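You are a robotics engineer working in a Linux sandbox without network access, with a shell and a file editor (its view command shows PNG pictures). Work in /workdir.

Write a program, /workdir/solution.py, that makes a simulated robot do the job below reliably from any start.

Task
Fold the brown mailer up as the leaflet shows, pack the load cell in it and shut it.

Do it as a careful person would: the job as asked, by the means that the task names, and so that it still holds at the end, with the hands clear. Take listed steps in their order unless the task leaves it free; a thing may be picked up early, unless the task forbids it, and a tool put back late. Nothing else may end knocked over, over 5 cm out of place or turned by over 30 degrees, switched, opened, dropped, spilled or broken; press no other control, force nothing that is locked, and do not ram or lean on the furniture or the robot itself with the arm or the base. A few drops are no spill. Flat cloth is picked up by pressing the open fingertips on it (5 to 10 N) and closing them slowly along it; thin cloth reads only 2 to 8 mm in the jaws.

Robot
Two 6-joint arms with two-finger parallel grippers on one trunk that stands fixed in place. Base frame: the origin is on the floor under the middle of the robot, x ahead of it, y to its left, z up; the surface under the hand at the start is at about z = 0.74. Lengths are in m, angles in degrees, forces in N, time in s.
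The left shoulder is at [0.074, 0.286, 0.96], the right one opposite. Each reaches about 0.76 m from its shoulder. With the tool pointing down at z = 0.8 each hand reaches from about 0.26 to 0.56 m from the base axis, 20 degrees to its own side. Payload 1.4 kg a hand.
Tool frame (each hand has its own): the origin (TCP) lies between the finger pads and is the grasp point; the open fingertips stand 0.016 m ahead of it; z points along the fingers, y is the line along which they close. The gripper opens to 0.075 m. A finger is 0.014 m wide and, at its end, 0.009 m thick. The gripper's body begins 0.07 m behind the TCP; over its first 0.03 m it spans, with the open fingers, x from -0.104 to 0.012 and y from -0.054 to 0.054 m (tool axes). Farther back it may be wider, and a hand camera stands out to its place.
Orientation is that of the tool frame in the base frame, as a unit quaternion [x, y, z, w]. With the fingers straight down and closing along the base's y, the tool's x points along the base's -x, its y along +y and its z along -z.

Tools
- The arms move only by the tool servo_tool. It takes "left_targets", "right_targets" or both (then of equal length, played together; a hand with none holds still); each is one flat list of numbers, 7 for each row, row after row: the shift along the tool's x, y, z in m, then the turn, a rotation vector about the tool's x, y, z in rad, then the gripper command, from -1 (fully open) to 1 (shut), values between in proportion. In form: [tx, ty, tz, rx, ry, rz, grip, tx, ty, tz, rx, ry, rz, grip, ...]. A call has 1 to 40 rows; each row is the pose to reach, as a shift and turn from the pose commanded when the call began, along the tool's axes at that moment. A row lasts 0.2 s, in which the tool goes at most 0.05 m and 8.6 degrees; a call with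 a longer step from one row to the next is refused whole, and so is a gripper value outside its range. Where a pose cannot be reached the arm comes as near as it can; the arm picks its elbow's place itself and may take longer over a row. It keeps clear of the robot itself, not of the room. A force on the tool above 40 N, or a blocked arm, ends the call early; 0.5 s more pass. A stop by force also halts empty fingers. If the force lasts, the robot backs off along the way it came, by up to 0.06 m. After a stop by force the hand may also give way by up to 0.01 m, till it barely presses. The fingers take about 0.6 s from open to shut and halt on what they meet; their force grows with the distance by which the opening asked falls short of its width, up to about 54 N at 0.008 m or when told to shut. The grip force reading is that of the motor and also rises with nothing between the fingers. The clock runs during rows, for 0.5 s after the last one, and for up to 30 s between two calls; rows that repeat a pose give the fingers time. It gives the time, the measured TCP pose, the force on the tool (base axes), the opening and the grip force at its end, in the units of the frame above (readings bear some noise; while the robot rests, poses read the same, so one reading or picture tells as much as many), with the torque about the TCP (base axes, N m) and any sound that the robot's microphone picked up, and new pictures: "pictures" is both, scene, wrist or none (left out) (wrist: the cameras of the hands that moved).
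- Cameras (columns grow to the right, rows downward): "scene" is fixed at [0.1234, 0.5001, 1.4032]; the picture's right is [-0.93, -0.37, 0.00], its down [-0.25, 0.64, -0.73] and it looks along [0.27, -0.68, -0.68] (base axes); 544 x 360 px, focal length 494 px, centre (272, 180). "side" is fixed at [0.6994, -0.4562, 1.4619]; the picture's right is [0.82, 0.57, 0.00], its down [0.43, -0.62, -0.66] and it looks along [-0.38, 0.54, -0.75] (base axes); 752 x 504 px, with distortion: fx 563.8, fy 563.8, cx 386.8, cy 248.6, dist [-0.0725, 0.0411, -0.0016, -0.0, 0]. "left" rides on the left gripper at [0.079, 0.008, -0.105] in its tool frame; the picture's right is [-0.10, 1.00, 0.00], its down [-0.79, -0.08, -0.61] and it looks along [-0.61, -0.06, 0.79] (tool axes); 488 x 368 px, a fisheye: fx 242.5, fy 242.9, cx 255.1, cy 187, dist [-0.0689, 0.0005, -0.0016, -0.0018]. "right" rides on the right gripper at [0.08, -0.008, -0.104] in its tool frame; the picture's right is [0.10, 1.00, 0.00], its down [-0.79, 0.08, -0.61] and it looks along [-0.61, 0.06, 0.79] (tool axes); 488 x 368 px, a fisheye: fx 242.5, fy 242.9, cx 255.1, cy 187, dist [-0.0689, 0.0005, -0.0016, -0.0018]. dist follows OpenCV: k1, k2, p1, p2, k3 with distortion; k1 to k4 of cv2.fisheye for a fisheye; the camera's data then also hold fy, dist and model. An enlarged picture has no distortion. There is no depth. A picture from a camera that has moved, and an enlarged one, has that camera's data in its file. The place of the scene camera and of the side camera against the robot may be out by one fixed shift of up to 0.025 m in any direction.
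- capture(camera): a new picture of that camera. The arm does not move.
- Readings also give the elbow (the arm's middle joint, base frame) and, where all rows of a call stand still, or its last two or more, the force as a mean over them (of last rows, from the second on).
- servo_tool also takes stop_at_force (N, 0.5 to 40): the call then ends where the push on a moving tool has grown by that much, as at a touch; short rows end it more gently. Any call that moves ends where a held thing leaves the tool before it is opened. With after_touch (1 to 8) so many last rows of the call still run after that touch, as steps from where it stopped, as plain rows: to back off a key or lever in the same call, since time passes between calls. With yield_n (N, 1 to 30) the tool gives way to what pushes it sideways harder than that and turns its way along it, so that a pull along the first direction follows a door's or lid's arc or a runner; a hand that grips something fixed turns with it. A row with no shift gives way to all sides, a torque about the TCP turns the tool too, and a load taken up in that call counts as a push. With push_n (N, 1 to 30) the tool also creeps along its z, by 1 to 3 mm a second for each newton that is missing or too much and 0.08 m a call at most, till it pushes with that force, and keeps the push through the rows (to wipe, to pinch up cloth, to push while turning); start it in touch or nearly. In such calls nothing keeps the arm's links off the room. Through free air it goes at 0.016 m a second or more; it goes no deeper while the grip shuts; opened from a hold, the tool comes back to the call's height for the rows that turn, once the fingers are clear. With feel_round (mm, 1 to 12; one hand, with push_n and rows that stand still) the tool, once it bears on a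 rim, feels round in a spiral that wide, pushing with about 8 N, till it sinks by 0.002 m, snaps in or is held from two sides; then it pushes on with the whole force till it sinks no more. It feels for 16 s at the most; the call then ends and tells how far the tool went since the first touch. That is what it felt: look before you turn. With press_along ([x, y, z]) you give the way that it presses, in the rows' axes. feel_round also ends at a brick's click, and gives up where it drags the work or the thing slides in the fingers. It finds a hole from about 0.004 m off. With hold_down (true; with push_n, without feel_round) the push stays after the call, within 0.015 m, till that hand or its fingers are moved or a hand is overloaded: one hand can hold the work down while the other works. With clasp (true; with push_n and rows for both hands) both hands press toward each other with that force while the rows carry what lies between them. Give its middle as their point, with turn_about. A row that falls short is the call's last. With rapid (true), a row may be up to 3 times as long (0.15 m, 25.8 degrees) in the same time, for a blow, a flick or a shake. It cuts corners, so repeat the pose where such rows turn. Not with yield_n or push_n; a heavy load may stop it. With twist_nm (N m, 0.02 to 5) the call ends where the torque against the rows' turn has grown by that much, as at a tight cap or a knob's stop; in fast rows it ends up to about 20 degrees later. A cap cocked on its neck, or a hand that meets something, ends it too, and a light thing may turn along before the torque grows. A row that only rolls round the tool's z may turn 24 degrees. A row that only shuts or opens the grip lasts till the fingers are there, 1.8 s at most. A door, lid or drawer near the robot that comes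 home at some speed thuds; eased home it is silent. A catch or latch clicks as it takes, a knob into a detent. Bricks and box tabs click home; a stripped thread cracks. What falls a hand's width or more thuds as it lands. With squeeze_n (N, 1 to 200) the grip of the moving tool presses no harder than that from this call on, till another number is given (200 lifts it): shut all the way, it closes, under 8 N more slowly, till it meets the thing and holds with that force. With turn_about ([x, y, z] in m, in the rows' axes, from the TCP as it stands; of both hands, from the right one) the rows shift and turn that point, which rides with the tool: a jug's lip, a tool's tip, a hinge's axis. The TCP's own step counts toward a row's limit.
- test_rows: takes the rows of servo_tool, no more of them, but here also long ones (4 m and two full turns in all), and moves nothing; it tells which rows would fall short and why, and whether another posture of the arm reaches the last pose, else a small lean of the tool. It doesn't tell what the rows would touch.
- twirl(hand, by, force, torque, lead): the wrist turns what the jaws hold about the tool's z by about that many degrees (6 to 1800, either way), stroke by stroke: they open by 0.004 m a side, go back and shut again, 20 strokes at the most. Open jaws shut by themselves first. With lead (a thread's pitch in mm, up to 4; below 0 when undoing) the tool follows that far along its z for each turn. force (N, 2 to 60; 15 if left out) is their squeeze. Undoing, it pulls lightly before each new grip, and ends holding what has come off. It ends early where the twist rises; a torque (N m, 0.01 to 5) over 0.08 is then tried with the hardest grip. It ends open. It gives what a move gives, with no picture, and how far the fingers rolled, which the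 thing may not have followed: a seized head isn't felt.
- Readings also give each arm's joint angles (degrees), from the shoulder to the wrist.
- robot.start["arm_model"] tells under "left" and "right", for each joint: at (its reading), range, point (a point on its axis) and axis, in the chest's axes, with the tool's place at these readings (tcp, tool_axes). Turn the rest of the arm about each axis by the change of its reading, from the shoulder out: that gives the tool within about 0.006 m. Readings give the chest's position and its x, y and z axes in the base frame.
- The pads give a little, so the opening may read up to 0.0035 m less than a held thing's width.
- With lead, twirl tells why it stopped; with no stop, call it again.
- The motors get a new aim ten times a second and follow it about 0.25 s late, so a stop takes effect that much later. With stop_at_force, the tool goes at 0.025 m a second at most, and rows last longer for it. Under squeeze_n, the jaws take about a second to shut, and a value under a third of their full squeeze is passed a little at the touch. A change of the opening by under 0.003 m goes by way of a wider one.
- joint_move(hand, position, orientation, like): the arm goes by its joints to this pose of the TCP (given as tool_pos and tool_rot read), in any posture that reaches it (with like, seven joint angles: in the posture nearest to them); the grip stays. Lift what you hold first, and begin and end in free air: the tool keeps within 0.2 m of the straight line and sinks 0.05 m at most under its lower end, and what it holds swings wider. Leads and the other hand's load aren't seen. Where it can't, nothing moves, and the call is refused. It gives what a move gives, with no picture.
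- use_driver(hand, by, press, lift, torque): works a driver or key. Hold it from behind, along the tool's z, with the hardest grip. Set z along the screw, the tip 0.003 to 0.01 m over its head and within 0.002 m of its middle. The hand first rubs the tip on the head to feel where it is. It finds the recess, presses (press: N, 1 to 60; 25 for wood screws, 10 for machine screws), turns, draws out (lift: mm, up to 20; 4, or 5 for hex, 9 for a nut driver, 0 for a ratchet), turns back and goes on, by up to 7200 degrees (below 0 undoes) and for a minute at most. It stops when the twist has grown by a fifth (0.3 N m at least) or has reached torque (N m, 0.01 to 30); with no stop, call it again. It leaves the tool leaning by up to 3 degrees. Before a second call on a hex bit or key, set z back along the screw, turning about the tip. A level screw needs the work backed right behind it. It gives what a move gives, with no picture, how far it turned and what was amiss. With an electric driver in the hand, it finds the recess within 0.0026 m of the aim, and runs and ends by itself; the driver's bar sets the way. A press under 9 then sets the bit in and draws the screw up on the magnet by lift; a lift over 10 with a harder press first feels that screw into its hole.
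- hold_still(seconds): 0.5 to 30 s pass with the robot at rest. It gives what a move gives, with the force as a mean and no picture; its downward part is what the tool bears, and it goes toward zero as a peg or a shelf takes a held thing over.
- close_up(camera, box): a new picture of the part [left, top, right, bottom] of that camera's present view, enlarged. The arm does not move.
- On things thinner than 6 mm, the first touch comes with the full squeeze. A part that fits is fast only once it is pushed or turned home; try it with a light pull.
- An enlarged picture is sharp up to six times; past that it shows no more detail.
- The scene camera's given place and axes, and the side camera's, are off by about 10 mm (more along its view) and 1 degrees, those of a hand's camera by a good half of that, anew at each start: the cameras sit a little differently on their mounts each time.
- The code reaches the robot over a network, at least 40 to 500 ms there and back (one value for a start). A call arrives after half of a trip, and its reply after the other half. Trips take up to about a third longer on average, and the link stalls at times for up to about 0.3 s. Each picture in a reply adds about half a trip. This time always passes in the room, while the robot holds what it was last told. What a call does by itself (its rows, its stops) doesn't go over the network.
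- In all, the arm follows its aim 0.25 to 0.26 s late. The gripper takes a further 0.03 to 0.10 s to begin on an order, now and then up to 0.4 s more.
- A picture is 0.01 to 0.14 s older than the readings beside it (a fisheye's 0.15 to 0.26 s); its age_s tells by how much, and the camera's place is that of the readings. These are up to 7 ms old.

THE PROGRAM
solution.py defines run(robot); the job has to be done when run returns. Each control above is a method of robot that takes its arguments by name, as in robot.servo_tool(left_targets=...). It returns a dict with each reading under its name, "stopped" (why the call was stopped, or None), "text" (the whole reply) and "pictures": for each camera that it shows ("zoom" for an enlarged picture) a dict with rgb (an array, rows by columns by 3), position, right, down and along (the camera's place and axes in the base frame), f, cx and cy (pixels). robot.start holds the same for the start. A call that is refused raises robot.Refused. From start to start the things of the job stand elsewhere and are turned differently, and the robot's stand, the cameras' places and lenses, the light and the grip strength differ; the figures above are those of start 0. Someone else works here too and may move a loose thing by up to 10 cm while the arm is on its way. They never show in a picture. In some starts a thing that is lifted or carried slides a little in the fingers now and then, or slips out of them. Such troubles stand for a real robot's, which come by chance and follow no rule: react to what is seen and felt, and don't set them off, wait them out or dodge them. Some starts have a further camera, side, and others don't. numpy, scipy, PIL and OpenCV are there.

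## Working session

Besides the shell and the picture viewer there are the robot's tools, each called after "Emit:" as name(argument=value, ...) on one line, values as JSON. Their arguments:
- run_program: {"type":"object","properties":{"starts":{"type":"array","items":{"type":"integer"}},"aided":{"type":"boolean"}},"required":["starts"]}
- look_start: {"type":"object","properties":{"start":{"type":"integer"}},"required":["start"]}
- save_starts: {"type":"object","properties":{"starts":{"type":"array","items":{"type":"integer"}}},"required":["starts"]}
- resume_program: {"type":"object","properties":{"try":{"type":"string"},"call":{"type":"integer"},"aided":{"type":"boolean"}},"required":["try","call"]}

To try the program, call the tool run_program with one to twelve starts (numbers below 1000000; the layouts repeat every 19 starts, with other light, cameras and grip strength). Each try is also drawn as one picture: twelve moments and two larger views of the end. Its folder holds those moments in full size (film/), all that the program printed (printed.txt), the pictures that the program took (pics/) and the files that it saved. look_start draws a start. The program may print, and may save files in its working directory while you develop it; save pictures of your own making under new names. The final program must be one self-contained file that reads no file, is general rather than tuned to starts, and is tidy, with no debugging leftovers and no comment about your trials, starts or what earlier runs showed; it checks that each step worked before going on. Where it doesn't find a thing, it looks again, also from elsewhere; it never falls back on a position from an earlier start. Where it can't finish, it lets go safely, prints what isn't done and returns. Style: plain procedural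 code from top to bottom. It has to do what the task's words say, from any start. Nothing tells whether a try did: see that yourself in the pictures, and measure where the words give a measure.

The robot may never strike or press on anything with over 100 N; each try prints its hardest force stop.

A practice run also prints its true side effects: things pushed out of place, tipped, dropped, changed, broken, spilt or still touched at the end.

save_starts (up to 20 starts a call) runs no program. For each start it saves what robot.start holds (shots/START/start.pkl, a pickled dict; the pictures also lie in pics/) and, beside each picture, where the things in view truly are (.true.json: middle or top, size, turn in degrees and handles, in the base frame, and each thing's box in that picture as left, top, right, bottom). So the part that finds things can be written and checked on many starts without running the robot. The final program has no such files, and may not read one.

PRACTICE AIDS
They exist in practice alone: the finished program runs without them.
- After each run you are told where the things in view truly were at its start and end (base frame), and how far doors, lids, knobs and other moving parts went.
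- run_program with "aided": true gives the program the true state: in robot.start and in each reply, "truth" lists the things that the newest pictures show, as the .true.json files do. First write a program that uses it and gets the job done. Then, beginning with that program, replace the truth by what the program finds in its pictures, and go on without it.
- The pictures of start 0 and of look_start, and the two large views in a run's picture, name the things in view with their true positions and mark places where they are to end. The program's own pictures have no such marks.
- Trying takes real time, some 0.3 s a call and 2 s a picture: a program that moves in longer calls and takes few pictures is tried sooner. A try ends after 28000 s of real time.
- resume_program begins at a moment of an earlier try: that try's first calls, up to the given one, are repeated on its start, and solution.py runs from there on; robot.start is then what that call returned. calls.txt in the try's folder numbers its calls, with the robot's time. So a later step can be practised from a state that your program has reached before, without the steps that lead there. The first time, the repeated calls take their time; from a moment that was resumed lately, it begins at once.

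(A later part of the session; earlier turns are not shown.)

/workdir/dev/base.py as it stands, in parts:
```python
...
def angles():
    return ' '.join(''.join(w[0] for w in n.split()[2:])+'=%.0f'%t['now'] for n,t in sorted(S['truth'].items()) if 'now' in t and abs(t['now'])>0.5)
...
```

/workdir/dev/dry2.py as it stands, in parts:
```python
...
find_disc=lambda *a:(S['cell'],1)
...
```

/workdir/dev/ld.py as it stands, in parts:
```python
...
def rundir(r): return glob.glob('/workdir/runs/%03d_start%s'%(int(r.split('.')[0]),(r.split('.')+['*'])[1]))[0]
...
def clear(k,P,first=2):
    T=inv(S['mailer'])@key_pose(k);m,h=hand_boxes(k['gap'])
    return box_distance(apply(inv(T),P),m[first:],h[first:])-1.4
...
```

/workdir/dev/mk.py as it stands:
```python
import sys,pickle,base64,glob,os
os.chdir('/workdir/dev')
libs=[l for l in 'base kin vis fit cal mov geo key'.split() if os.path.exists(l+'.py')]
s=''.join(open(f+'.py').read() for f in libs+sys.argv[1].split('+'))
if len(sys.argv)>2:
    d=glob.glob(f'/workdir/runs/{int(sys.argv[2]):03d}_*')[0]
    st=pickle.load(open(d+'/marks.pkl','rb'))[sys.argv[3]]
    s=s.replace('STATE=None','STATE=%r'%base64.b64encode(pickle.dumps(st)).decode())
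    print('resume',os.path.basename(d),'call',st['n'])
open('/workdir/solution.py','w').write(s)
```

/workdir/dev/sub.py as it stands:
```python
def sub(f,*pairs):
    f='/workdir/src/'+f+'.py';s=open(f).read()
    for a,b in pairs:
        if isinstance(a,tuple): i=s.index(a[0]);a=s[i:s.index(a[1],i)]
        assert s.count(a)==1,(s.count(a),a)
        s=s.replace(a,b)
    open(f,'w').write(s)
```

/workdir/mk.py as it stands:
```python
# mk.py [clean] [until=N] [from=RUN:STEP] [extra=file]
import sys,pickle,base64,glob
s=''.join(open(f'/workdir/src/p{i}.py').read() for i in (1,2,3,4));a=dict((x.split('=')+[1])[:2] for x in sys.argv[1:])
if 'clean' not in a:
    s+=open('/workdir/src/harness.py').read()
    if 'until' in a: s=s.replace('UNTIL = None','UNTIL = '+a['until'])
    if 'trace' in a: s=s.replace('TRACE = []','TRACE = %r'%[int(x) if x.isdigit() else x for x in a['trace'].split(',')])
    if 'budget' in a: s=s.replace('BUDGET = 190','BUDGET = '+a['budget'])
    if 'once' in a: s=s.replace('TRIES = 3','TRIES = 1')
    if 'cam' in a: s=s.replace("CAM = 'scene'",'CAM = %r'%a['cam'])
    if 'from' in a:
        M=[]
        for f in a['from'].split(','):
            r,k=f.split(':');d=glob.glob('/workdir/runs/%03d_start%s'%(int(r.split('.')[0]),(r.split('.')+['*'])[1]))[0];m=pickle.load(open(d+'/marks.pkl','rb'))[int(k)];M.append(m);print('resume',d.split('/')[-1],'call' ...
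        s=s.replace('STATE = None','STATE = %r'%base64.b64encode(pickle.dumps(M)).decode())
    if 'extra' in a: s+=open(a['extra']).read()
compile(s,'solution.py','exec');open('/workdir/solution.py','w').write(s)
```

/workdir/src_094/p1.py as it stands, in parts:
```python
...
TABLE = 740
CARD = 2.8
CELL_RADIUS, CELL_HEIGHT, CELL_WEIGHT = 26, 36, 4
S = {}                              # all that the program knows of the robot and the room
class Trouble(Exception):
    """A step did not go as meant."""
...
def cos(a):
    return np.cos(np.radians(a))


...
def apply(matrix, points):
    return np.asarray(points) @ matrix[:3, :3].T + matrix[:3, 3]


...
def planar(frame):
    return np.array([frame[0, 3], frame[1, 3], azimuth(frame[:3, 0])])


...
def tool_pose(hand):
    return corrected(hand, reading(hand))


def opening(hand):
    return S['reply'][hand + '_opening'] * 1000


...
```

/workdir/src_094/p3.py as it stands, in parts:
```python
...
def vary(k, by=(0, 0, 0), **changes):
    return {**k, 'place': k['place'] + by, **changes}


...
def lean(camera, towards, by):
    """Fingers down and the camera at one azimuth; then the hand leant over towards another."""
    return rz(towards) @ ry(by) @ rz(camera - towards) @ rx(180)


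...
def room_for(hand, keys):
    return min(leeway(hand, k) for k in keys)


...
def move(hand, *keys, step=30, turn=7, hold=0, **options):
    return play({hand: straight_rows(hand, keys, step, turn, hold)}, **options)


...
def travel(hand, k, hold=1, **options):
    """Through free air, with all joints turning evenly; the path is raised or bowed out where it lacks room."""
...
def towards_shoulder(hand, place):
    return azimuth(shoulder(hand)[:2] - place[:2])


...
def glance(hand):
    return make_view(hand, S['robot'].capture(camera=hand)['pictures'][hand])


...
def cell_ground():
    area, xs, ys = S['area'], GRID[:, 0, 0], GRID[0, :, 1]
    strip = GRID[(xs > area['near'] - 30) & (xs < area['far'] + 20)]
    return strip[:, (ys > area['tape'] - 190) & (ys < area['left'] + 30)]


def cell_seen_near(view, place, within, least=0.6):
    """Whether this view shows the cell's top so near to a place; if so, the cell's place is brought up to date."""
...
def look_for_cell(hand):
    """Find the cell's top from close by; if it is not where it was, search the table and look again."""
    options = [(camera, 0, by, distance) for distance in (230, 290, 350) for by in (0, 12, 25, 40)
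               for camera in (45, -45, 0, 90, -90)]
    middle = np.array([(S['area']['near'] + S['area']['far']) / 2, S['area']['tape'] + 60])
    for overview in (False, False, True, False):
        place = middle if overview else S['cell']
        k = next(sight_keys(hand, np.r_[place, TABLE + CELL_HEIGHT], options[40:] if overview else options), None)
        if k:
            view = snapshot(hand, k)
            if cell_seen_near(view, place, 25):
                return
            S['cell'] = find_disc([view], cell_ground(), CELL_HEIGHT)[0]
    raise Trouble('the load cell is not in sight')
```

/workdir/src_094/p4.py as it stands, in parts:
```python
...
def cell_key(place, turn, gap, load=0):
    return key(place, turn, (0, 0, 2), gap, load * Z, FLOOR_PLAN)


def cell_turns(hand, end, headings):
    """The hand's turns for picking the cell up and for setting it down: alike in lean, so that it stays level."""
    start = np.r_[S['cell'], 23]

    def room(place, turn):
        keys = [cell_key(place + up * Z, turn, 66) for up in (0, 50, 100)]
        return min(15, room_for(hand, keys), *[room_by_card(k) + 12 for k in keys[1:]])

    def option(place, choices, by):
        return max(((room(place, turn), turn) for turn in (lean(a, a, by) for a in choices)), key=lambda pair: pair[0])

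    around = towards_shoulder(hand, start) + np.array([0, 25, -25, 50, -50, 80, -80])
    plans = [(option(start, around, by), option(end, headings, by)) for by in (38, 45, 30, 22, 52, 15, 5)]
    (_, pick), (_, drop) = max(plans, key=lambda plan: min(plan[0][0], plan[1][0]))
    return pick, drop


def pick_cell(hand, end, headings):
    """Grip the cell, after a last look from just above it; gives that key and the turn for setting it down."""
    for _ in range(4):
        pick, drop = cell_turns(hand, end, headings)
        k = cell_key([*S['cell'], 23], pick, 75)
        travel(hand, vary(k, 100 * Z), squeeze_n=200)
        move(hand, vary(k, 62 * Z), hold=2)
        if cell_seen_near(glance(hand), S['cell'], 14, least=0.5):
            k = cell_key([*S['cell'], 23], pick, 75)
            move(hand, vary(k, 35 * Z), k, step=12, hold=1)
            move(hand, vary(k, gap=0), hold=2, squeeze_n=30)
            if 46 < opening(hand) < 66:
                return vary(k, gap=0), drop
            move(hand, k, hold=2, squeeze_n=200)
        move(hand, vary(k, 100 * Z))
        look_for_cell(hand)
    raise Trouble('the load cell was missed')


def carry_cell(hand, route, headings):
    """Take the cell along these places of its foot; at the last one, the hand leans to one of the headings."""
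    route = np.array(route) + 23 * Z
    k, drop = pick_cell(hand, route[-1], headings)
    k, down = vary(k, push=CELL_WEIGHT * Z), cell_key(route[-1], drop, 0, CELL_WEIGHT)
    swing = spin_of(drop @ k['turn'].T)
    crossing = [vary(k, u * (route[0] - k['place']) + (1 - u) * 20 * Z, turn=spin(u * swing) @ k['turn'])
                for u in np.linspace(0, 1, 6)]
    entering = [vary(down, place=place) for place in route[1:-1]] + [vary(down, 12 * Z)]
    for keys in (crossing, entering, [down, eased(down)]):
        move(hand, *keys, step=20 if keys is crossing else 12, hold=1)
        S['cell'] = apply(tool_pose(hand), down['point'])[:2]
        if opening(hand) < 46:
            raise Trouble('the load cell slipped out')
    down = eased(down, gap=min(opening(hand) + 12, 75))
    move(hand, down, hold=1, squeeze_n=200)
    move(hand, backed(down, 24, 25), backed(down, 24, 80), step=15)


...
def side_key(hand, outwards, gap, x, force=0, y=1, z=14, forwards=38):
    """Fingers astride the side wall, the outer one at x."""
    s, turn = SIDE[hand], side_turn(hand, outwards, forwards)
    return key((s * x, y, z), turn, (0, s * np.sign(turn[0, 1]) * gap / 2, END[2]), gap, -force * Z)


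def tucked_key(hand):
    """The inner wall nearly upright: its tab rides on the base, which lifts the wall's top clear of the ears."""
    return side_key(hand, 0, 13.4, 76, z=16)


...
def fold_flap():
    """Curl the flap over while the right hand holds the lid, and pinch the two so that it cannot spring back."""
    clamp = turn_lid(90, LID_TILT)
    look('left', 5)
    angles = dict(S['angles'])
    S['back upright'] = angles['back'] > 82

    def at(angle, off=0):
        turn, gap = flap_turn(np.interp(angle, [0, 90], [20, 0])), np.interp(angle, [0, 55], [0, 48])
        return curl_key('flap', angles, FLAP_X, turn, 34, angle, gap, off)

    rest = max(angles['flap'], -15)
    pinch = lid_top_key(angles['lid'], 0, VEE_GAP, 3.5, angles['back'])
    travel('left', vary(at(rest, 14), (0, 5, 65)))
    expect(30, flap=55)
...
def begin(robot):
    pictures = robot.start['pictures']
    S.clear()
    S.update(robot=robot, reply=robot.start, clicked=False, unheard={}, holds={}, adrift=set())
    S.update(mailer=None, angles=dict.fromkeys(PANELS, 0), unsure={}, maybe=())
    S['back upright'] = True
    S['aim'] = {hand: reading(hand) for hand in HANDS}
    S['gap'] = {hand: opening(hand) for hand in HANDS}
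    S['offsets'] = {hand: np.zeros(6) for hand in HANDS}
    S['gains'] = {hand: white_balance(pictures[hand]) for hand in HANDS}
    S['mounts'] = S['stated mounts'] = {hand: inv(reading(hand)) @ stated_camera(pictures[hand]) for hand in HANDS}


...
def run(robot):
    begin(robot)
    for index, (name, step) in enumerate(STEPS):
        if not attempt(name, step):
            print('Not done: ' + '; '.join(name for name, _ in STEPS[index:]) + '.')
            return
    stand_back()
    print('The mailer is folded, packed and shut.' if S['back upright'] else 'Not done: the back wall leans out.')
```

```bash
cd /workdir; python3 - <<'EOF'
exec(open('dev/sub.py').read())
sub('p3',("""    for overview in (False, False, True, False):
""","""    known = S['cell']
    for overview in (False, False, True, False):
"""),("""            S['cell'] = find_disc([view], cell_ground(), CELL_HEIGHT)[0]
    raise Trouble('the load cell is not in sight')""","""            if not cell_seen_near(view, known, 120, least=0.75):
                S['cell'] = find_disc([view], cell_ground(), CELL_HEIGHT)[0]
    raise Trouble('the load cell is not in sight')"""))
sub('p4',("def cell_turns(hand, end, headings):","def cell_turns(hand, end, headings, tried):"),
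("""    around = towards_shoulder(hand, start) + np.array([0, 25, -25, 50, -50, 80, -80])
""","""    around = [a for a in towards_shoulder(hand, start) + np.array([0, 25, -25, 50, -50, 80, -80])
              if all(lean(a, a, 0)[:, 1] @ turn[:, 1] < cos(12) for turn in tried)]
"""),
(("def pick_cell(hand, end, headings):","def carry_cell("),'''def pick_cell(hand, end, headings):
    """Grip the cell, after a last look from just above it; gives that key and the turn for setting it down.

    Where a finger comes down on something, such as the cable gland, the next try is from another side.
    """
    tried = []
    for _ in range(4):
        pick, drop = cell_turns(hand, end, headings, tried)
        k = cell_key([*S['cell'], 23], pick, 75)
        travel(hand, vary(k, 100 * Z), squeeze_n=200)
        move(hand, vary(k, 62 * Z), hold=2)
        if cell_seen_near(glance(hand), S['cell'], 14, least=0.5):
            k = cell_key([*S['cell'], 23], pick, 75)
            move(hand, vary(k, 35 * Z), k, step=12, hold=1)
            if apply(tool_pose(hand), k['point'])[2] < TABLE + k['place'][2] + 11:
                move(hand, vary(k, gap=0), hold=2, squeeze_n=30)
                if 46 < opening(hand) < 66:
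                    return vary(k, gap=0), drop
                move(hand, k, hold=2, squeeze_n=200)
            tried.append(pick)
        move(hand, vary(k, 100 * Z))
        look_for_cell(hand)
    raise Trouble('the load cell was missed')


'''),
("return side_key(hand, 0, 13.4, 76, z=16)","return side_key(hand, 0, 14, 76, z=16)"),
("    S['back upright'] = angles['back'] > 82\n",""),
("    S['back upright'] = True\n",""),
("""    print('The mailer is folded, packed and shut.' if S['back upright'] else 'Not done: the back wall leans out.')""",
"""    upright = S['angles']['back'] > 82
    print('The mailer is folded, packed and shut.' if upright else 'Not done: the back wall leans out.')"""))
EOF
sed -n '/^def key(/,/^def vary/p' src/p3.py; grep -n "FLOOR_PLAN =" src/*.py; (timeout 200 python3 dev/dry2.py 6 2>&1 | tail -n 3) & python3 - <<'EOF'
exec(open('/workdir/dev/ld.py').read())
d=rundir('94.101');M=pickle.load(open(d+'/marks.pkl','rb'))
S.clear();S.update(M[10][0])
route = apply(S['mailer'], [(0, 4, CARD)])[0]-TABLE*Z+23*Z
for c in ([514,-96],[558,-120]):
    S['cell']=np.array(c,float);tried=[]
    for i in range(4):
        p,dr=cell_turns('right',route,planar(S['mailer'])[2] + np.array([-90, -82, -75, -60, -45]),tried);tried.append(p)
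        print(c,np.round(np.degrees(np.arctan2(p[0,1],-p[1,1]))),np.round(np.degrees(np.arccos(-p[2,2]))),'%.0f'%room_for('right',[cell_key([*c,23+u],p,66) for u in (0,50,100)]))
EOF
wait; for s in 103 109 112 96 97; do awk '/== 10/{f=1} f' runs/094_start$s/out.txt | sed 's#/-99##g' | cut -c1-150 | grep -v disc | tail -n 4; done; python3 dev/fw.py 94.103:334:345:r | cut -c1-120
```

```text
def key(place, turn, point=END, gap=0, push=(0, 0, 0), frame=None):
    """A point of the tool at a place in the mailer's frame, with the hand's turn, its gap and its push."""
    return {'frame': S['mailer'] if frame is None else frame, 'place': np.array(place, float), 'turn': turn,
            'point': np.array(point, float), 'gap': gap, 'push': np.array(push, float)}


def key_at(tool, gap):
    return key((0, 0, 0), np.eye(3), (0, 0, 0), gap, frame=tool)


def vary(k, by=(0, 0, 0), **changes):
src/p3.py:5:FLOOR_PLAN = on_table(0, 0, 0)
[514, -96] 179.0 45.0 26
[514, -96] 154.0 45.0 26
[514, -96] 124.0 45.0 21
[514, -96] -156.0 38.0 17
[558, -120] 175.0 52.0 0
[558, -120] -160.0 45.0 -9
[558, -120] 150.0 52.0 -14
[558, -120] 120.0 52.0 -23
6 [415. 160. -89.] 323 calls 2357 rows 47s cell slide[ 354.  309. -118.] wedgel(-45, 0, 15) lev lev gripl0/84 gripl0/84 gripr0/62 gripl0/84 cell
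     deck=9(l:raise_back_wall/carry_to/grip_wall:[257]) neck=-5(r:shut_lid/leave_wing:[789]) cell=1(r:close_side/seat_with_lid_drawn/grip_lid:[616]) card=4(r:pack_cell/carry_cell:[81])
  455 look l [445 122 -94]  front=86 back=92 lid=92 flap=93 wingR=97 q 0.97 0.95 0.85
== 12 square the front wall call 455 t 992.0 
  457 look l [445 122 -94]  front=87 back=92 q 0.99
DONE t 1012.3
  521 look l [423 214 -93]  front=85 back=91 lid=92 flap=96 wingR=97 q 0.98 0.80 0.87
== 12 square the front wall call 521 t 1382.3 
  523 look l [424 215 -93]  front=86 back=91 q 0.95
DONE t 1401.5
  424 look l [412 201 -97]  front=83 back=93 lid=88 flap=96 wingR=97 q 0.96 0.79 0.86
== 12 square the front wall call 424 t 852.8 
  426 look l [411 202 -97]  front=85 back=92 q 0.97
DONE t 870.1
  398 look l [438  67 -95]  front=86 back=92 lid=89 flap=96 wingR=97 q 0.97 0.82 0.82
== 12 square the front wall call 398 t 925.2 
  400 look l [439  68 -95]  front=88 back=92 q 0.98
DONE t 945.5
  422 look l [430  36 -95]  front=89 back=93 lid=89 flap=86 wingR=97 q 0.98 0.93 0.79
== 12 square the front wall call 422 t 968.0 
  424 look l [430  35 -95]  front=90 back=93 q 0.99
DONE t 989.8
## 94.103
335 pick_c r [234. 149.  16.] [314. 170.  16.] g74.5 Fest [-0.  1. -1.] read [ 0. -0.  1.] 
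336 pick_c r [246. 151.  13.] [303. 166.  13.] g50.9 Fest [-0.  1. -1.] read [ 0. -0.  1.] 
337 carry_ r [192.  89.  55.] [222.  93.  54.] g21.8 Fest [  1. -12.   8.] read [ 3. -6. -0.] STOP
340 carry_ r [160.  17.  49.] [152.  17.  49.] g0.1 Fest [ 1. -2.  2.] read [-1.  1. -0.] 
```

```bash
cd /workdir; cp -r src src_095; python3 mk.py clean; python3 -m py_compile solution.py; wc -l solution.py; grep -n "open(\|pickle\|imwrite\|truth\|import " solution.py; awk 'length>120' solution.py | wc -l; python3 -m pyflakes solution.py 2>&1 | head -5; cp solution.py final_095.py
```

```text
2101 solution.py
7:from functools import lru_cache
8:from itertools import product
10:import cv2
11:import numpy as np
12:from numpy.linalg import inv, norm
13:from scipy.optimize import least_squares
14:from scipy.spatial.transform import Rotation
0
python3.13: No module named pyflakes
```

Emit:
run_program(starts=[107,108,110,111,113,118,120,121,125,128,131,133], aided=false)

```text
start 107: the program ran to its end; ended at 867 s after 431 calls; force stops 0; side effects: none; picture: runs/095_start107/film.png
truly, at the start (base frame, m): brown mailer middle [0.39, 0.06, 0.741], turned -1.0 degrees; load cell middle [0.379, -0.176, 0.758], turned -19.0 degrees; brown mailer inside top [0.39, 0.064, 0.743], turned -1.0 degrees; brown mailer left lid wing middle [0.313, 0.197, 0.741], turned to 0.0 degrees (shut 90.0, open 0.0); brown mailer left back ear middle [0.303, 0.128, 0.741], turned to 0.0 degrees (shut 90.0, open 0.0); red cable nut middle [0.485, -0.427, 0.897], turned -90.0 degrees; cable bushing middle [0.485, -0.427, 0.881], turned -90.0 degrees; blue head plate middle [0.485, -0.427, 0.869], turned -90.0 degrees; brown mailer lid middle [0.393, 0.195, 0.741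], turned to -0.0 degrees (shut 90.0, open 0.0); brown mailer back wall middle [0.391, 0.128, 0.741], turned to -0.0 degrees (shut 90.0, open 0.0); brown mailer left outer wall middle [0.292, 0.061, 0.741], turned to -0.0 degrees (shut 90.0, open 0.0); brown mailer left wall top middle [0.265, 0.062, 0.741], turned to -0.0 degrees (shut 90.0, open 0.0); brown mailer left inner wall middle [0.238, 0.062, 0.741], turned to -0.0 degrees (shut 90.0, open 0.0); rubber middle [0.485, -0.427, 0.855], turned -90.0 degrees; brown mailer tuck flap middle [0.394, 0.258, 0.741], turned to -0.0 degrees (shut 90.0, open 0.0); neck disc middle [0.485, -0.427, 0.842], turned -90.0 degrees
truly, at the end (base frame, m): brown mailer middle [0.449, 0.068, 0.741], turned -94.0 degrees; load cell middle [0.447, 0.075, 0.761], turned 37.0 degrees; brown mailer inside top [0.453, 0.067, 0.743], turned -94.0 degrees; red cable nut middle [0.485, -0.427, 0.897], turned -90.0 degrees; cable bushing middle [0.485, -0.427, 0.881], turned -90.0 degrees; blue head plate middle [0.485, -0.427, 0.869], turned -90.0 degrees; rubber middle [0.485, -0.427, 0.855], turned -90.0 degrees; neck disc middle [0.485, -0.427, 0.842], turned -90.0 degrees; rubber middle [0.485, -0.427, 0.83], turned -90.0 degrees; neck disc middle [0.485, -0.427, 0.817], turned -90.0 degrees; rubber middle [0.485, -0.427, 0.805], turned -90.0 degrees; neck disc middle [0.485, -0.427, 0.792], turned -90.0 degrees; rubber middle [0.485, -0.427, 0.78], turned -90.0 degrees; brown mailer left wall top middle [0.453, 0.138, 0.791], turned to 79.7 degrees (shut 90.0, open 0.0); brown mailer left front ear middle [0.427, 0.139, 0.765], turned to 89.3 degrees (shut 90.0, open 0.0); cracked rubber middle [0.515, -0.287, 0.748], turned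 -90.0 degrees
truly, parts that move: brown mailer left lid wing turns from 90 (shut) to 0 (open) degrees: 0 at the start, -0.1 to 172 on the way, 98.4 at the end; brown mailer left back ear turns from 90 (shut) to 0 (open) degrees: 0 at the start, -3.1 to 158.6 on the way, 89.3 at the end; brown mailer lid turns from 90 (shut) to 0 (open) degrees: -0 at the start, -2.7 to 91.7 on the way, 91.6 at the end; brown mailer back wall turns from 90 (shut) to 0 (open) degrees: -0 at the start, -0 to 136.9 on the way, 91.5 at the end; brown mailer left outer wall turns from 90 (shut) to 0 (open) degrees: -0 at the start, -0 to 90.5 on the way, 89.5 at the end; brown mailer left wall top turns from 90 (shut) to 0 (open) degrees: -0 at the start, -0.2 to 95.9 on the way, 79.7 at the end; brown mailer left inner wall turns from 90 (shut) to 0 (open) degrees: -0 at the start, -0.1 to 108.7 on the way, 99.3 at the end; brown mailer tuck flap turns from 90 (shut) to 0 (open) degrees: -0 at the start, -0 to 114.7 on the way, 87.7 at the end
The mailer is folded, packed and shut.

start 108: the program ran to its end; ended at 877 s after 419 calls; force stops 0; side effects: none; picture: runs/095_start108/film.png
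truly, at the start (base frame, m): brown mailer middle [0.402, 0.144, 0.741], turned 158.0 degrees; load cell middle [0.577, -0.107, 0.758], turned 45.0 degrees; brown mailer inside top [0.401, 0.141, 0.743], turned 158.0 degrees; brown mailer right front ear middle [0.345, 0.24, 0.741], turned to -0.0 degrees (shut 90.0, open 0.0); brown mailer right outer wall middle [0.311, 0.181, 0.741], turned to -0.0 degrees (shut 90.0, open 0.0); brown mailer right wall top middle [0.285, 0.192, 0.741], turned to -0.0 degrees (shut 90.0, open 0.0); brown mailer right inner wall middle [0.26, 0.202, 0.741], turned to -0.0 degrees (shut 90.0, open 0.0); brown mailer front wall middle [0.428, 0.207, 0.741], turned to 0.0 degrees (shut 90.0, open 0.0); brown mailer right back ear middle [0.295, 0.116, 0.741], turned to 0.0 degrees (shut 90.0, open 0.0); red cable nut middle [0.485, -0.327, 0.897], turned -90.0 degrees; cable bushing middle [0.485, -0.327, 0.881], turned -90.0 degrees; blue head plate middle [0.485, -0.327, 0.869], turned -90.0 degrees; rubber middle [0.485, -0.327, 0.855], turned -90.0 degrees; brown mailer back wall middle [0.376, 0.081, 0.741], turned to -0.0 degrees (shut 90.0, open 0.0); neck disc middle [0.485, -0.327, 0.842], turned -90.0 degrees; rubber middle [0.485, -0.327, 0.83], turned -90.0 degrees
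truly, at the end (base frame, m): brown mailer middle [0.44, 0.164, 0.741], turned -95.0 degrees; load cell middle [0.445, 0.168, 0.761], turned 55.0 degrees; brown mailer inside top [0.444, 0.164, 0.743], turned -95.0 degrees; red cable nut middle [0.485, -0.327, 0.897], turned -90.0 degrees; cable bushing middle [0.485, -0.327, 0.881], turned -90.0 degrees; blue head plate middle [0.485, -0.327, 0.869], turned -90.0 degrees; rubber middle [0.485, -0.327, 0.855], turned -90.0 degrees; neck disc middle [0.485, -0.327, 0.842], turned -90.0 degrees; rubber middle [0.485, -0.327, 0.83], turned -90.0 degrees; neck disc middle [0.485, -0.327, 0.817], turned -90.0 degrees; rubber middle [0.485, -0.327, 0.805], turned -90.0 degrees; brown mailer left wall top middle [0.447, 0.234, 0.791], turned to 79.7 degrees (shut 90.0, open 0.0); brown mailer left front ear middle [0.421, 0.236, 0.765], turned to 89.3 degrees (shut 90.0, open 0.0); neck disc middle [0.485, -0.327, 0.792], turned -90.0 degrees; rubber middle [0.485, -0.327, 0.78], turned -90.0 degrees; brown mailer left outer wall middle [0.447, 0.237, 0.766], turned to 89.5 degrees (shut 90.0, open 0.0)
truly, parts that move: brown mailer right front ear turns from 90 (shut) to 0 (open) degrees: -0 at the start, -0 to 138 on the way, 89.3 at the end; brown mailer right outer wall turns from 90 (shut) to 0 (open) degrees: -0 at the start, -0 to 90.5 on the way, 89.5 at the end; brown mailer right wall top turns from 90 (shut) to 0 (open) degrees: -0 at the start, -0.1 to 97.6 on the way, 80 at the end; brown mailer right inner wall turns from 90 (shut) to 0 (open) degrees: -0 at the start, -0 to 111.1 on the way, 99 at the end; brown mailer front wall turns from 90 (shut) to 0 (open) degrees: 0 at the start, 0 to 108.9 on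 the way, 88.9 at the end; brown mailer right back ear turns from 90 (shut) to 0 (open) degrees: 0 at the start, -2.6 to 157.9 on the way, 89.3 at the end; brown mailer back wall turns from 90 (shut) to 0 (open) degrees: -0 at the start, -0 to 136.5 on the way, 91.6 at the end; brown mailer left outer wall turns from 90 (shut) to 0 (open) degrees: -0 at the start, -0 to 90.5 on the way, 89.5 at the end
The mailer is folded, packed and shut.

start 110: the program ran to its end; ended at 998 s after 486 calls; force stops 0; side effects: none; picture: runs/095_start110/film.png
truly, at the start (base frame, m): brown mailer middle [0.331, 0.099, 0.741], turned -65.0 degrees; load cell middle [0.564, 0.011, 0.758], turned -112.0 degrees; brown mailer inside top [0.335, 0.101, 0.743], turned -65.0 degrees; red cable nut middle [0.435, -0.327, 0.897], turned -90.0 degrees; cable bushing middle [0.435, -0.327, 0.881], turned -90.0 degrees; blue head plate middle [0.435, -0.327, 0.869], turned -90.0 degrees; rubber middle [0.435, -0.327, 0.855], turned -90.0 degrees; neck disc middle [0.435, -0.327, 0.842], turned -90.0 degrees; rubber middle [0.435, -0.327, 0.83], turned -90.0 degrees; neck disc middle [0.435, -0.327, 0.817], turned -90.0 degrees; rubber middle [0.435, -0.327, 0.805], turned -90.0 degrees; neck disc middle [0.435, -0.327, 0.792], turned -90.0 degrees; brown mailer left lid wing middle [0.421, 0.228, 0.741], turned to 0.0 degrees (shut 90.0, open 0.0); brown mailer left back ear middle [0.355, 0.208, 0.741], turned to 0.0 degrees (shut 90.0, open 0.0); rubber middle [0.435, -0.327, 0.78], turned -90.0 degrees; scrap tray middle [0.475, -0.472, 0.752], turned -90.0 degrees
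truly, at the end (base frame, m): brown mailer middle [0.445, 0.156, 0.741], turned -97.0 degrees; load cell middle [0.454, 0.159, 0.761], turned -116.0 degrees; brown mailer inside top [0.448, 0.155, 0.743], turned -97.0 degrees; red cable nut middle [0.435, -0.327, 0.897], turned -90.0 degrees; cable bushing middle [0.435, -0.327, 0.881], turned -90.0 degrees; blue head plate middle [0.435, -0.327, 0.869], turned -90.0 degrees; rubber middle [0.435, -0.327, 0.855], turned -90.0 degrees; neck disc middle [0.435, -0.327, 0.842], turned -90.0 degrees; rubber middle [0.435, -0.327, 0.83], turned -90.0 degrees; neck disc middle [0.435, -0.327, 0.817], turned -90.0 degrees; rubber middle [0.435, -0.327, 0.805], turned -90.0 degrees; neck disc middle [0.435, -0.327, 0.792], turned -90.0 degrees; rubber middle [0.435, -0.327, 0.78], turned -90.0 degrees; brown mailer left wall top middle [0.453, 0.225, 0.791], turned to 79.4 degrees (shut 90.0, open 0.0); brown mailer left front ear middle [0.428, 0.228, 0.765], turned to 89.3 degrees (shut 90.0, open 0.0); brown mailer left outer wall middle [0.454, 0.228, 0.766], turned to 89.5 degrees (shut 90.0, open 0.0)
truly, parts that move: brown mailer left lid wing turns from 90 (shut) to 0 (open) degrees: 0 at the start, -0.4 to 172 on the way, 96.3 at the end; brown mailer left back ear turns from 90 (shut) to 0 (open) degrees: 0 at the start, -2.6 to 160.3 on the way, 89.3 at the end; brown mailer left inner wall turns from 90 (shut) to 0 (open) degrees: -0 at the start, -0.1 to 109.2 on the way, 99.6 at the end; brown mailer left wall top turns from 90 (shut) to 0 (open) degrees: -0 at the start, -0.1 to 96.9 on the way, 79.4 at the end; brown mailer left outer wall turns from 90 (shut) to 0 (open) degrees: -0 at the start, -0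 to 90.5 on the way, 89.5 at the end; brown mailer back wall turns from 90 (shut) to 0 (open) degrees: -0 at the start, -0 to 136.5 on the way, 91.3 at the end; brown mailer lid turns from 90 (shut) to 0 (open) degrees: -0 at the start, -7 to 93.3 on the way, 91.9 at the end; brown mailer right back ear turns from 90 (shut) to 0 (open) degrees: 0 at the start, -2.6 to 157.3 on the way, 89.3 at the end
The mailer is folded, packed and shut.

start 111: the program ran to its end; ended at 982 s after 419 calls; force stops 0; side effects: none; picture: runs/095_start111/film.png
truly, at the start (base frame, m): brown mailer middle [0.356, 0.103, 0.741], turned -56.0 degrees; load cell middle [0.463, -0.094, 0.758], turned 109.0 degrees; brown mailer inside top [0.359, 0.105, 0.743], turned -56.0 degrees; red cable nut middle [0.435, -0.377, 0.897], turned -90.0 degrees; cable bushing middle [0.435, -0.377, 0.881], turned -90.0 degrees; blue head plate middle [0.435, -0.377, 0.869], turned -90.0 degrees; rubber middle [0.435, -0.377, 0.855], turned -90.0 degrees; neck disc middle [0.435, -0.377, 0.842], turned -90.0 degrees; rubber middle [0.435, -0.377, 0.83], turned -90.0 degrees; neck disc middle [0.435, -0.377, 0.817], turned -90.0 degrees; rubber middle [0.435, -0.377, 0.805], turned -90.0 degrees; neck disc middle [0.435, -0.377, 0.792], turned -90.0 degrees; rubber middle [0.435, -0.377, 0.78], turned -90.0 degrees; brown mailer left wall top middle [0.286, 0.207, 0.741], turned to -0.0 degrees (shut 90.0, open 0.0); brown mailer left inner wall middle [0.271, 0.23, 0.741], turned to -0.0 degrees (shut 90.0, open 0.0); brown mailer left back ear middle [0.363, 0.213, 0.741], turned to 0.0 degrees (shut 90.0, open 0.0)
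truly, at the end (base frame, m): brown mailer middle [0.432, 0.11, 0.741], turned -101.0 degrees; load cell middle [0.433, 0.112, 0.761], turned 94.0 degrees; brown mailer inside top [0.436, 0.109, 0.743], turned -101.0 degrees; red cable nut middle [0.435, -0.377, 0.897], turned -90.0 degrees; cable bushing middle [0.435, -0.377, 0.881], turned -90.0 degrees; blue head plate middle [0.435, -0.377, 0.869], turned -90.0 degrees; rubber middle [0.435, -0.377, 0.855], turned -90.0 degrees; neck disc middle [0.435, -0.377, 0.842], turned -90.0 degrees; rubber middle [0.435, -0.377, 0.83], turned -90.0 degrees; neck disc middle [0.435, -0.377, 0.817], turned -90.0 degrees; rubber middle [0.435, -0.377, 0.805], turned -90.0 degrees; neck disc middle [0.435, -0.377, 0.792], turned -90.0 degrees; rubber middle [0.435, -0.377, 0.78], turned -90.0 degrees; brown mailer left wall top middle [0.445, 0.179, 0.791], turned to 79.2 degrees (shut 90.0, open 0.0); brown mailer left front ear middle [0.42, 0.183, 0.765], turned to 89.3 degrees (shut 90.0, open 0.0); brown mailer left outer wall middle [0.446, 0.182, 0.766], turned to 89.5 degrees (shut 90.0, open 0.0)
truly, parts that move: brown mailer left wall top turns from 90 (shut) to 0 (open) degrees: -0 at the start, -0 to 95.9 on the way, 79.2 at the end; brown mailer left inner wall turns from 90 (shut) to 0 (open) degrees: -0 at the start, -0 to 107.2 on the way, 99.8 at the end; brown mailer left back ear turns from 90 (shut) to 0 (open) degrees: 0 at the start, -2.1 to 158 on the way, 89.3 at the end; brown mailer left outer wall turns from 90 (shut) to 0 (open) degrees: -0 at the start, -0 to 90.6 on the way, 89.5 at the end; brown mailer back wall turns from 90 (shut) to 0 (open) degrees: -0 at the start, -0 to 136 on the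 way, 91.5 at the end; brown mailer lid turns from 90 (shut) to 0 (open) degrees: -0 at the start, -2.4 to 91.7 on the way, 91.7 at the end; brown mailer left lid wing turns from 90 (shut) to 0 (open) degrees: 0 at the start, -0.2 to 172 on the way, 99.1 at the end; brown mailer front wall turns from 90 (shut) to 0 (open) degrees: 0 at the start, 0 to 105.1 on the way, 88.9 at the end
The mailer is folded, packed and shut.

start 113: the program ran to its end; ended at 927 s after 431 calls; force stops 0; side effects: none; picture: runs/095_start113/film.png
truly, at the start (base frame, m): brown mailer middle [0.419, 0.126, 0.741], turned -120.0 degrees; load cell middle [0.665, -0.032, 0.758], turned 155.0 degrees; brown mailer inside top [0.423, 0.124, 0.743], turned -120.0 degrees; red cable nut middle [0.535, -0.327, 0.897], turned -90.0 degrees; cable bushing middle [0.535, -0.327, 0.881], turned -90.0 degrees; blue head plate middle [0.535, -0.327, 0.869], turned -90.0 degrees; rubber middle [0.535, -0.327, 0.855], turned -90.0 degrees; brown mailer front wall middle [0.361, 0.16, 0.741], turned to 0.0 degrees (shut 90.0, open 0.0); neck disc middle [0.535, -0.327, 0.842], turned -90.0 degrees; brown mailer left front ear middle [0.406, 0.236, 0.741], turned to -0.0 degrees (shut 90.0, open 0.0); rubber middle [0.535, -0.327, 0.83], turned -90.0 degrees; neck disc middle [0.535, -0.327, 0.817], turned -90.0 degrees; rubber middle [0.535, -0.327, 0.805], turned -90.0 degrees; brown mailer right front ear middle [0.317, 0.083, 0.741], turned to -0.0 degrees (shut 90.0, open 0.0); neck disc middle [0.535, -0.327, 0.792], turned -90.0 degrees; brown mailer left outer wall middle [0.469, 0.21, 0.741], turned to -0.0 degrees (shut 90.0, open 0.0)
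truly, at the end (base frame, m): brown mailer middle [0.439, 0.16, 0.741], turned -89.0 degrees; load cell middle [0.443, 0.158, 0.761], turned 134.0 degrees; brown mailer inside top [0.443, 0.16, 0.743], turned -89.0 degrees; red cable nut middle [0.535, -0.327, 0.897], turned -90.0 degrees; cable bushing middle [0.535, -0.327, 0.881], turned -90.0 degrees; blue head plate middle [0.535, -0.327, 0.869], turned -90.0 degrees; rubber middle [0.535, -0.327, 0.855], turned -90.0 degrees; neck disc middle [0.535, -0.327, 0.842], turned -90.0 degrees; rubber middle [0.535, -0.327, 0.83], turned -90.0 degrees; brown mailer left wall top middle [0.437, 0.23, 0.791], turned to 78.9 degrees (shut 90.0, open 0.0); brown mailer left front ear middle [0.41, 0.23, 0.766], turned to 89.3 degrees (shut 90.0, open 0.0); neck disc middle [0.535, -0.327, 0.817], turned -90.0 degrees; rubber middle [0.535, -0.327, 0.805], turned -90.0 degrees; brown mailer left outer wall middle [0.437, 0.233, 0.766], turned to 89.5 degrees (shut 90.0, open 0.0); brown mailer left inner wall middle [0.437, 0.226, 0.768], turned to 100.1 degrees (shut 90.0, open 0.0); brown mailer left lid wing middle [0.438, 0.22, 0.771], turned to 98.3 degrees (shut 90.0, open 0.0)
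truly, parts that move: brown mailer front wall turns from 90 (shut) to 0 (open) degrees: 0 at the start, 0 to 92.4 on the way, 84.7 at the end; brown mailer left front ear turns from 90 (shut) to 0 (open) degrees: -0 at the start, -0 to 137.3 on the way, 89.3 at the end; brown mailer right front ear turns from 90 (shut) to 0 (open) degrees: -0 at the start, -0 to 138.1 on the way, 89.3 at the end; brown mailer left outer wall turns from 90 (shut) to 0 (open) degrees: -0 at the start, -0 to 90.6 on the way, 89.5 at the end; brown mailer left wall top turns from 90 (shut) to 0 (open) degrees: -0 at the start, -0.1 to 94.4 on the way, 78.9 at the end; brown mailer back wall turns from 90 (shut) to 0 (open) degrees: -0 at the start, -0 to 136.9 on the way, 91.5 at the end; brown mailer right outer wall turns from 90 (shut) to 0 (open) degrees: -0 at the start, -0 to 90.5 on the way, 89.5 at the end; brown mailer right back ear turns from 90 (shut) to 0 (open) degrees: 0 at the start, -3.1 to 156 on the way, 89.3 at the end
The mailer is folded, packed and shut.

start 118: the program ran to its end; ended at 1490 s after 645 calls; force stops 0; side effects: none; picture: runs/095_start118/film.png
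truly, at the start (base frame, m): brown mailer middle [0.444, 0.128, 0.741], turned 168.0 degrees; load cell middle [0.586, 0.002, 0.758], turned -176.0 degrees; brown mailer inside top [0.443, 0.124, 0.743], turned 168.0 degrees; brown mailer right front ear middle [0.371, 0.212, 0.741], turned to -0.0 degrees (shut 90.0, open 0.0); brown mailer right wall top middle [0.32, 0.155, 0.741], turned to -0.0 degrees (shut 90.0, open 0.0); brown mailer right inner wall middle [0.294, 0.16, 0.741], turned to -0.0 degrees (shut 90.0, open 0.0); brown mailer right outer wall middle [0.348, 0.149, 0.741], turned to -0.0 degrees (shut 90.0, open 0.0); brown mailer tuck flap middle [0.402, -0.066, 0.741], turned to -0.0 degrees (shut 90.0, open 0.0); brown mailer right lid wing middle [0.337, 0.012, 0.741], turned to 0.0 degrees (shut 90.0, open 0.0); brown mailer lid middle [0.415, -0.004, 0.741], turned to -0.0 degrees (shut 90.0, open 0.0); brown mailer front wall middle [0.458, 0.195, 0.741], turned to 0.0 degrees (shut 90.0, open 0.0); brown mailer right back ear middle [0.343, 0.081, 0.741], turned to 0.0 degrees (shut 90.0, open 0.0); brown mailer back wall middle [0.429, 0.061, 0.741], turned to -0.0 degrees (shut 90.0, open 0.0); brown mailer left lid wing middle [0.492, -0.021, 0.741], turned to 0.0 degrees (shut 90.0, open 0.0); brown mailer left front ear middle [0.544, 0.175, 0.741], turned to -0.0 degrees (shut 90.0, open 0.0); brown mailer left back ear middle [0.516, 0.044, 0.741], turned to 0.0 degrees (shut 90.0, open 0.0)
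truly, at the end (base frame, m): brown mailer middle [0.483, 0.095, 0.785], turned -108.0 degrees; load cell middle [0.504, 0.067, 0.766], turned -108.0 degrees; brown mailer inside top [0.485, 0.094, 0.781], turned -108.0 degrees; red cable nut middle [0.485, -0.377, 0.897], turned -90.0 degrees; cable bushing middle [0.485, -0.377, 0.881], turned -90.0 degrees; blue head plate middle [0.485, -0.377, 0.869], turned -90.0 degrees; rubber middle [0.485, -0.377, 0.855], turned -90.0 degrees; neck disc middle [0.485, -0.377, 0.842], turned -90.0 degrees; rubber middle [0.485, -0.377, 0.83], turned -90.0 degrees; neck disc middle [0.485, -0.377, 0.817], turned -90.0 degrees; rubber middle [0.485, -0.377, 0.805], turned -90.0 degrees; neck disc middle [0.485, -0.377, 0.792], turned -90.0 degrees; rubber middle [0.485, -0.377, 0.78], turned -90.0 degrees; brown mailer left front ear middle [0.524, 0.155, 0.82], turned to 89.2 degrees (shut 90.0, open 0.0); brown mailer front wall middle [0.496, 0.091, 0.837], turned to 78.0 degrees (shut 90.0, open 0.0); brown mailer left outer wall middle [0.529, 0.157, 0.79], turned to 89.4 degrees (shut 90.0, open 0.0)
truly, parts that move: brown mailer right front ear turns from 90 (shut) to 0 (open) degrees: -0 at the start, -0 to 137.7 on the way, 89.2 at the end; brown mailer right wall top turns from 90 (shut) to 0 (open) degrees: -0 at the start, -0.1 to 98.7 on the way, 79.6 at the end; brown mailer right inner wall turns from 90 (shut) to 0 (open) degrees: -0 at the start, -0 to 108.2 on the way, 99.5 at the end; brown mailer right outer wall turns from 90 (shut) to 0 (open) degrees: -0 at the start, -0 to 90.5 on the way, 89.3 at the end; brown mailer tuck flap turns from 90 (shut) to 0 (open) degrees: -0 at the start, -52.5 to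 110.8 on the way, -1.2 at the end; brown mailer right lid wing turns from 90 (shut) to 0 (open) degrees: 0 at the start, 0 to 172 on the way, 103.7 at the end; brown mailer lid turns from 90 (shut) to 0 (open) degrees: -0 at the start, -1.9 to 107.7 on the way, 39.7 at the end; brown mailer front wall turns from 90 (shut) to 0 (open) degrees: 0 at the start, 0 to 106.7 on the way, 78 at the end
Trying to shut the lid: the lid does not stay shut.
Trying to shut the lid: the lid does not stay shut.
Trying to shut the lid: the mailer cannot be made out.
Trying to shut the lid: stopped in row 8 (right hand): the arm was blocked; the commanded pose is now the measured one.
Trying to shut the lid: the mailer cannot be made out.
Trying to shut the lid: the mailer cannot be made out.
Not done: shut the lid; square the front wall.

start 120: the program ran to its end; ended at 928 s after 432 calls; force stops 0; side effects: none; picture: runs/095_start120/film.png
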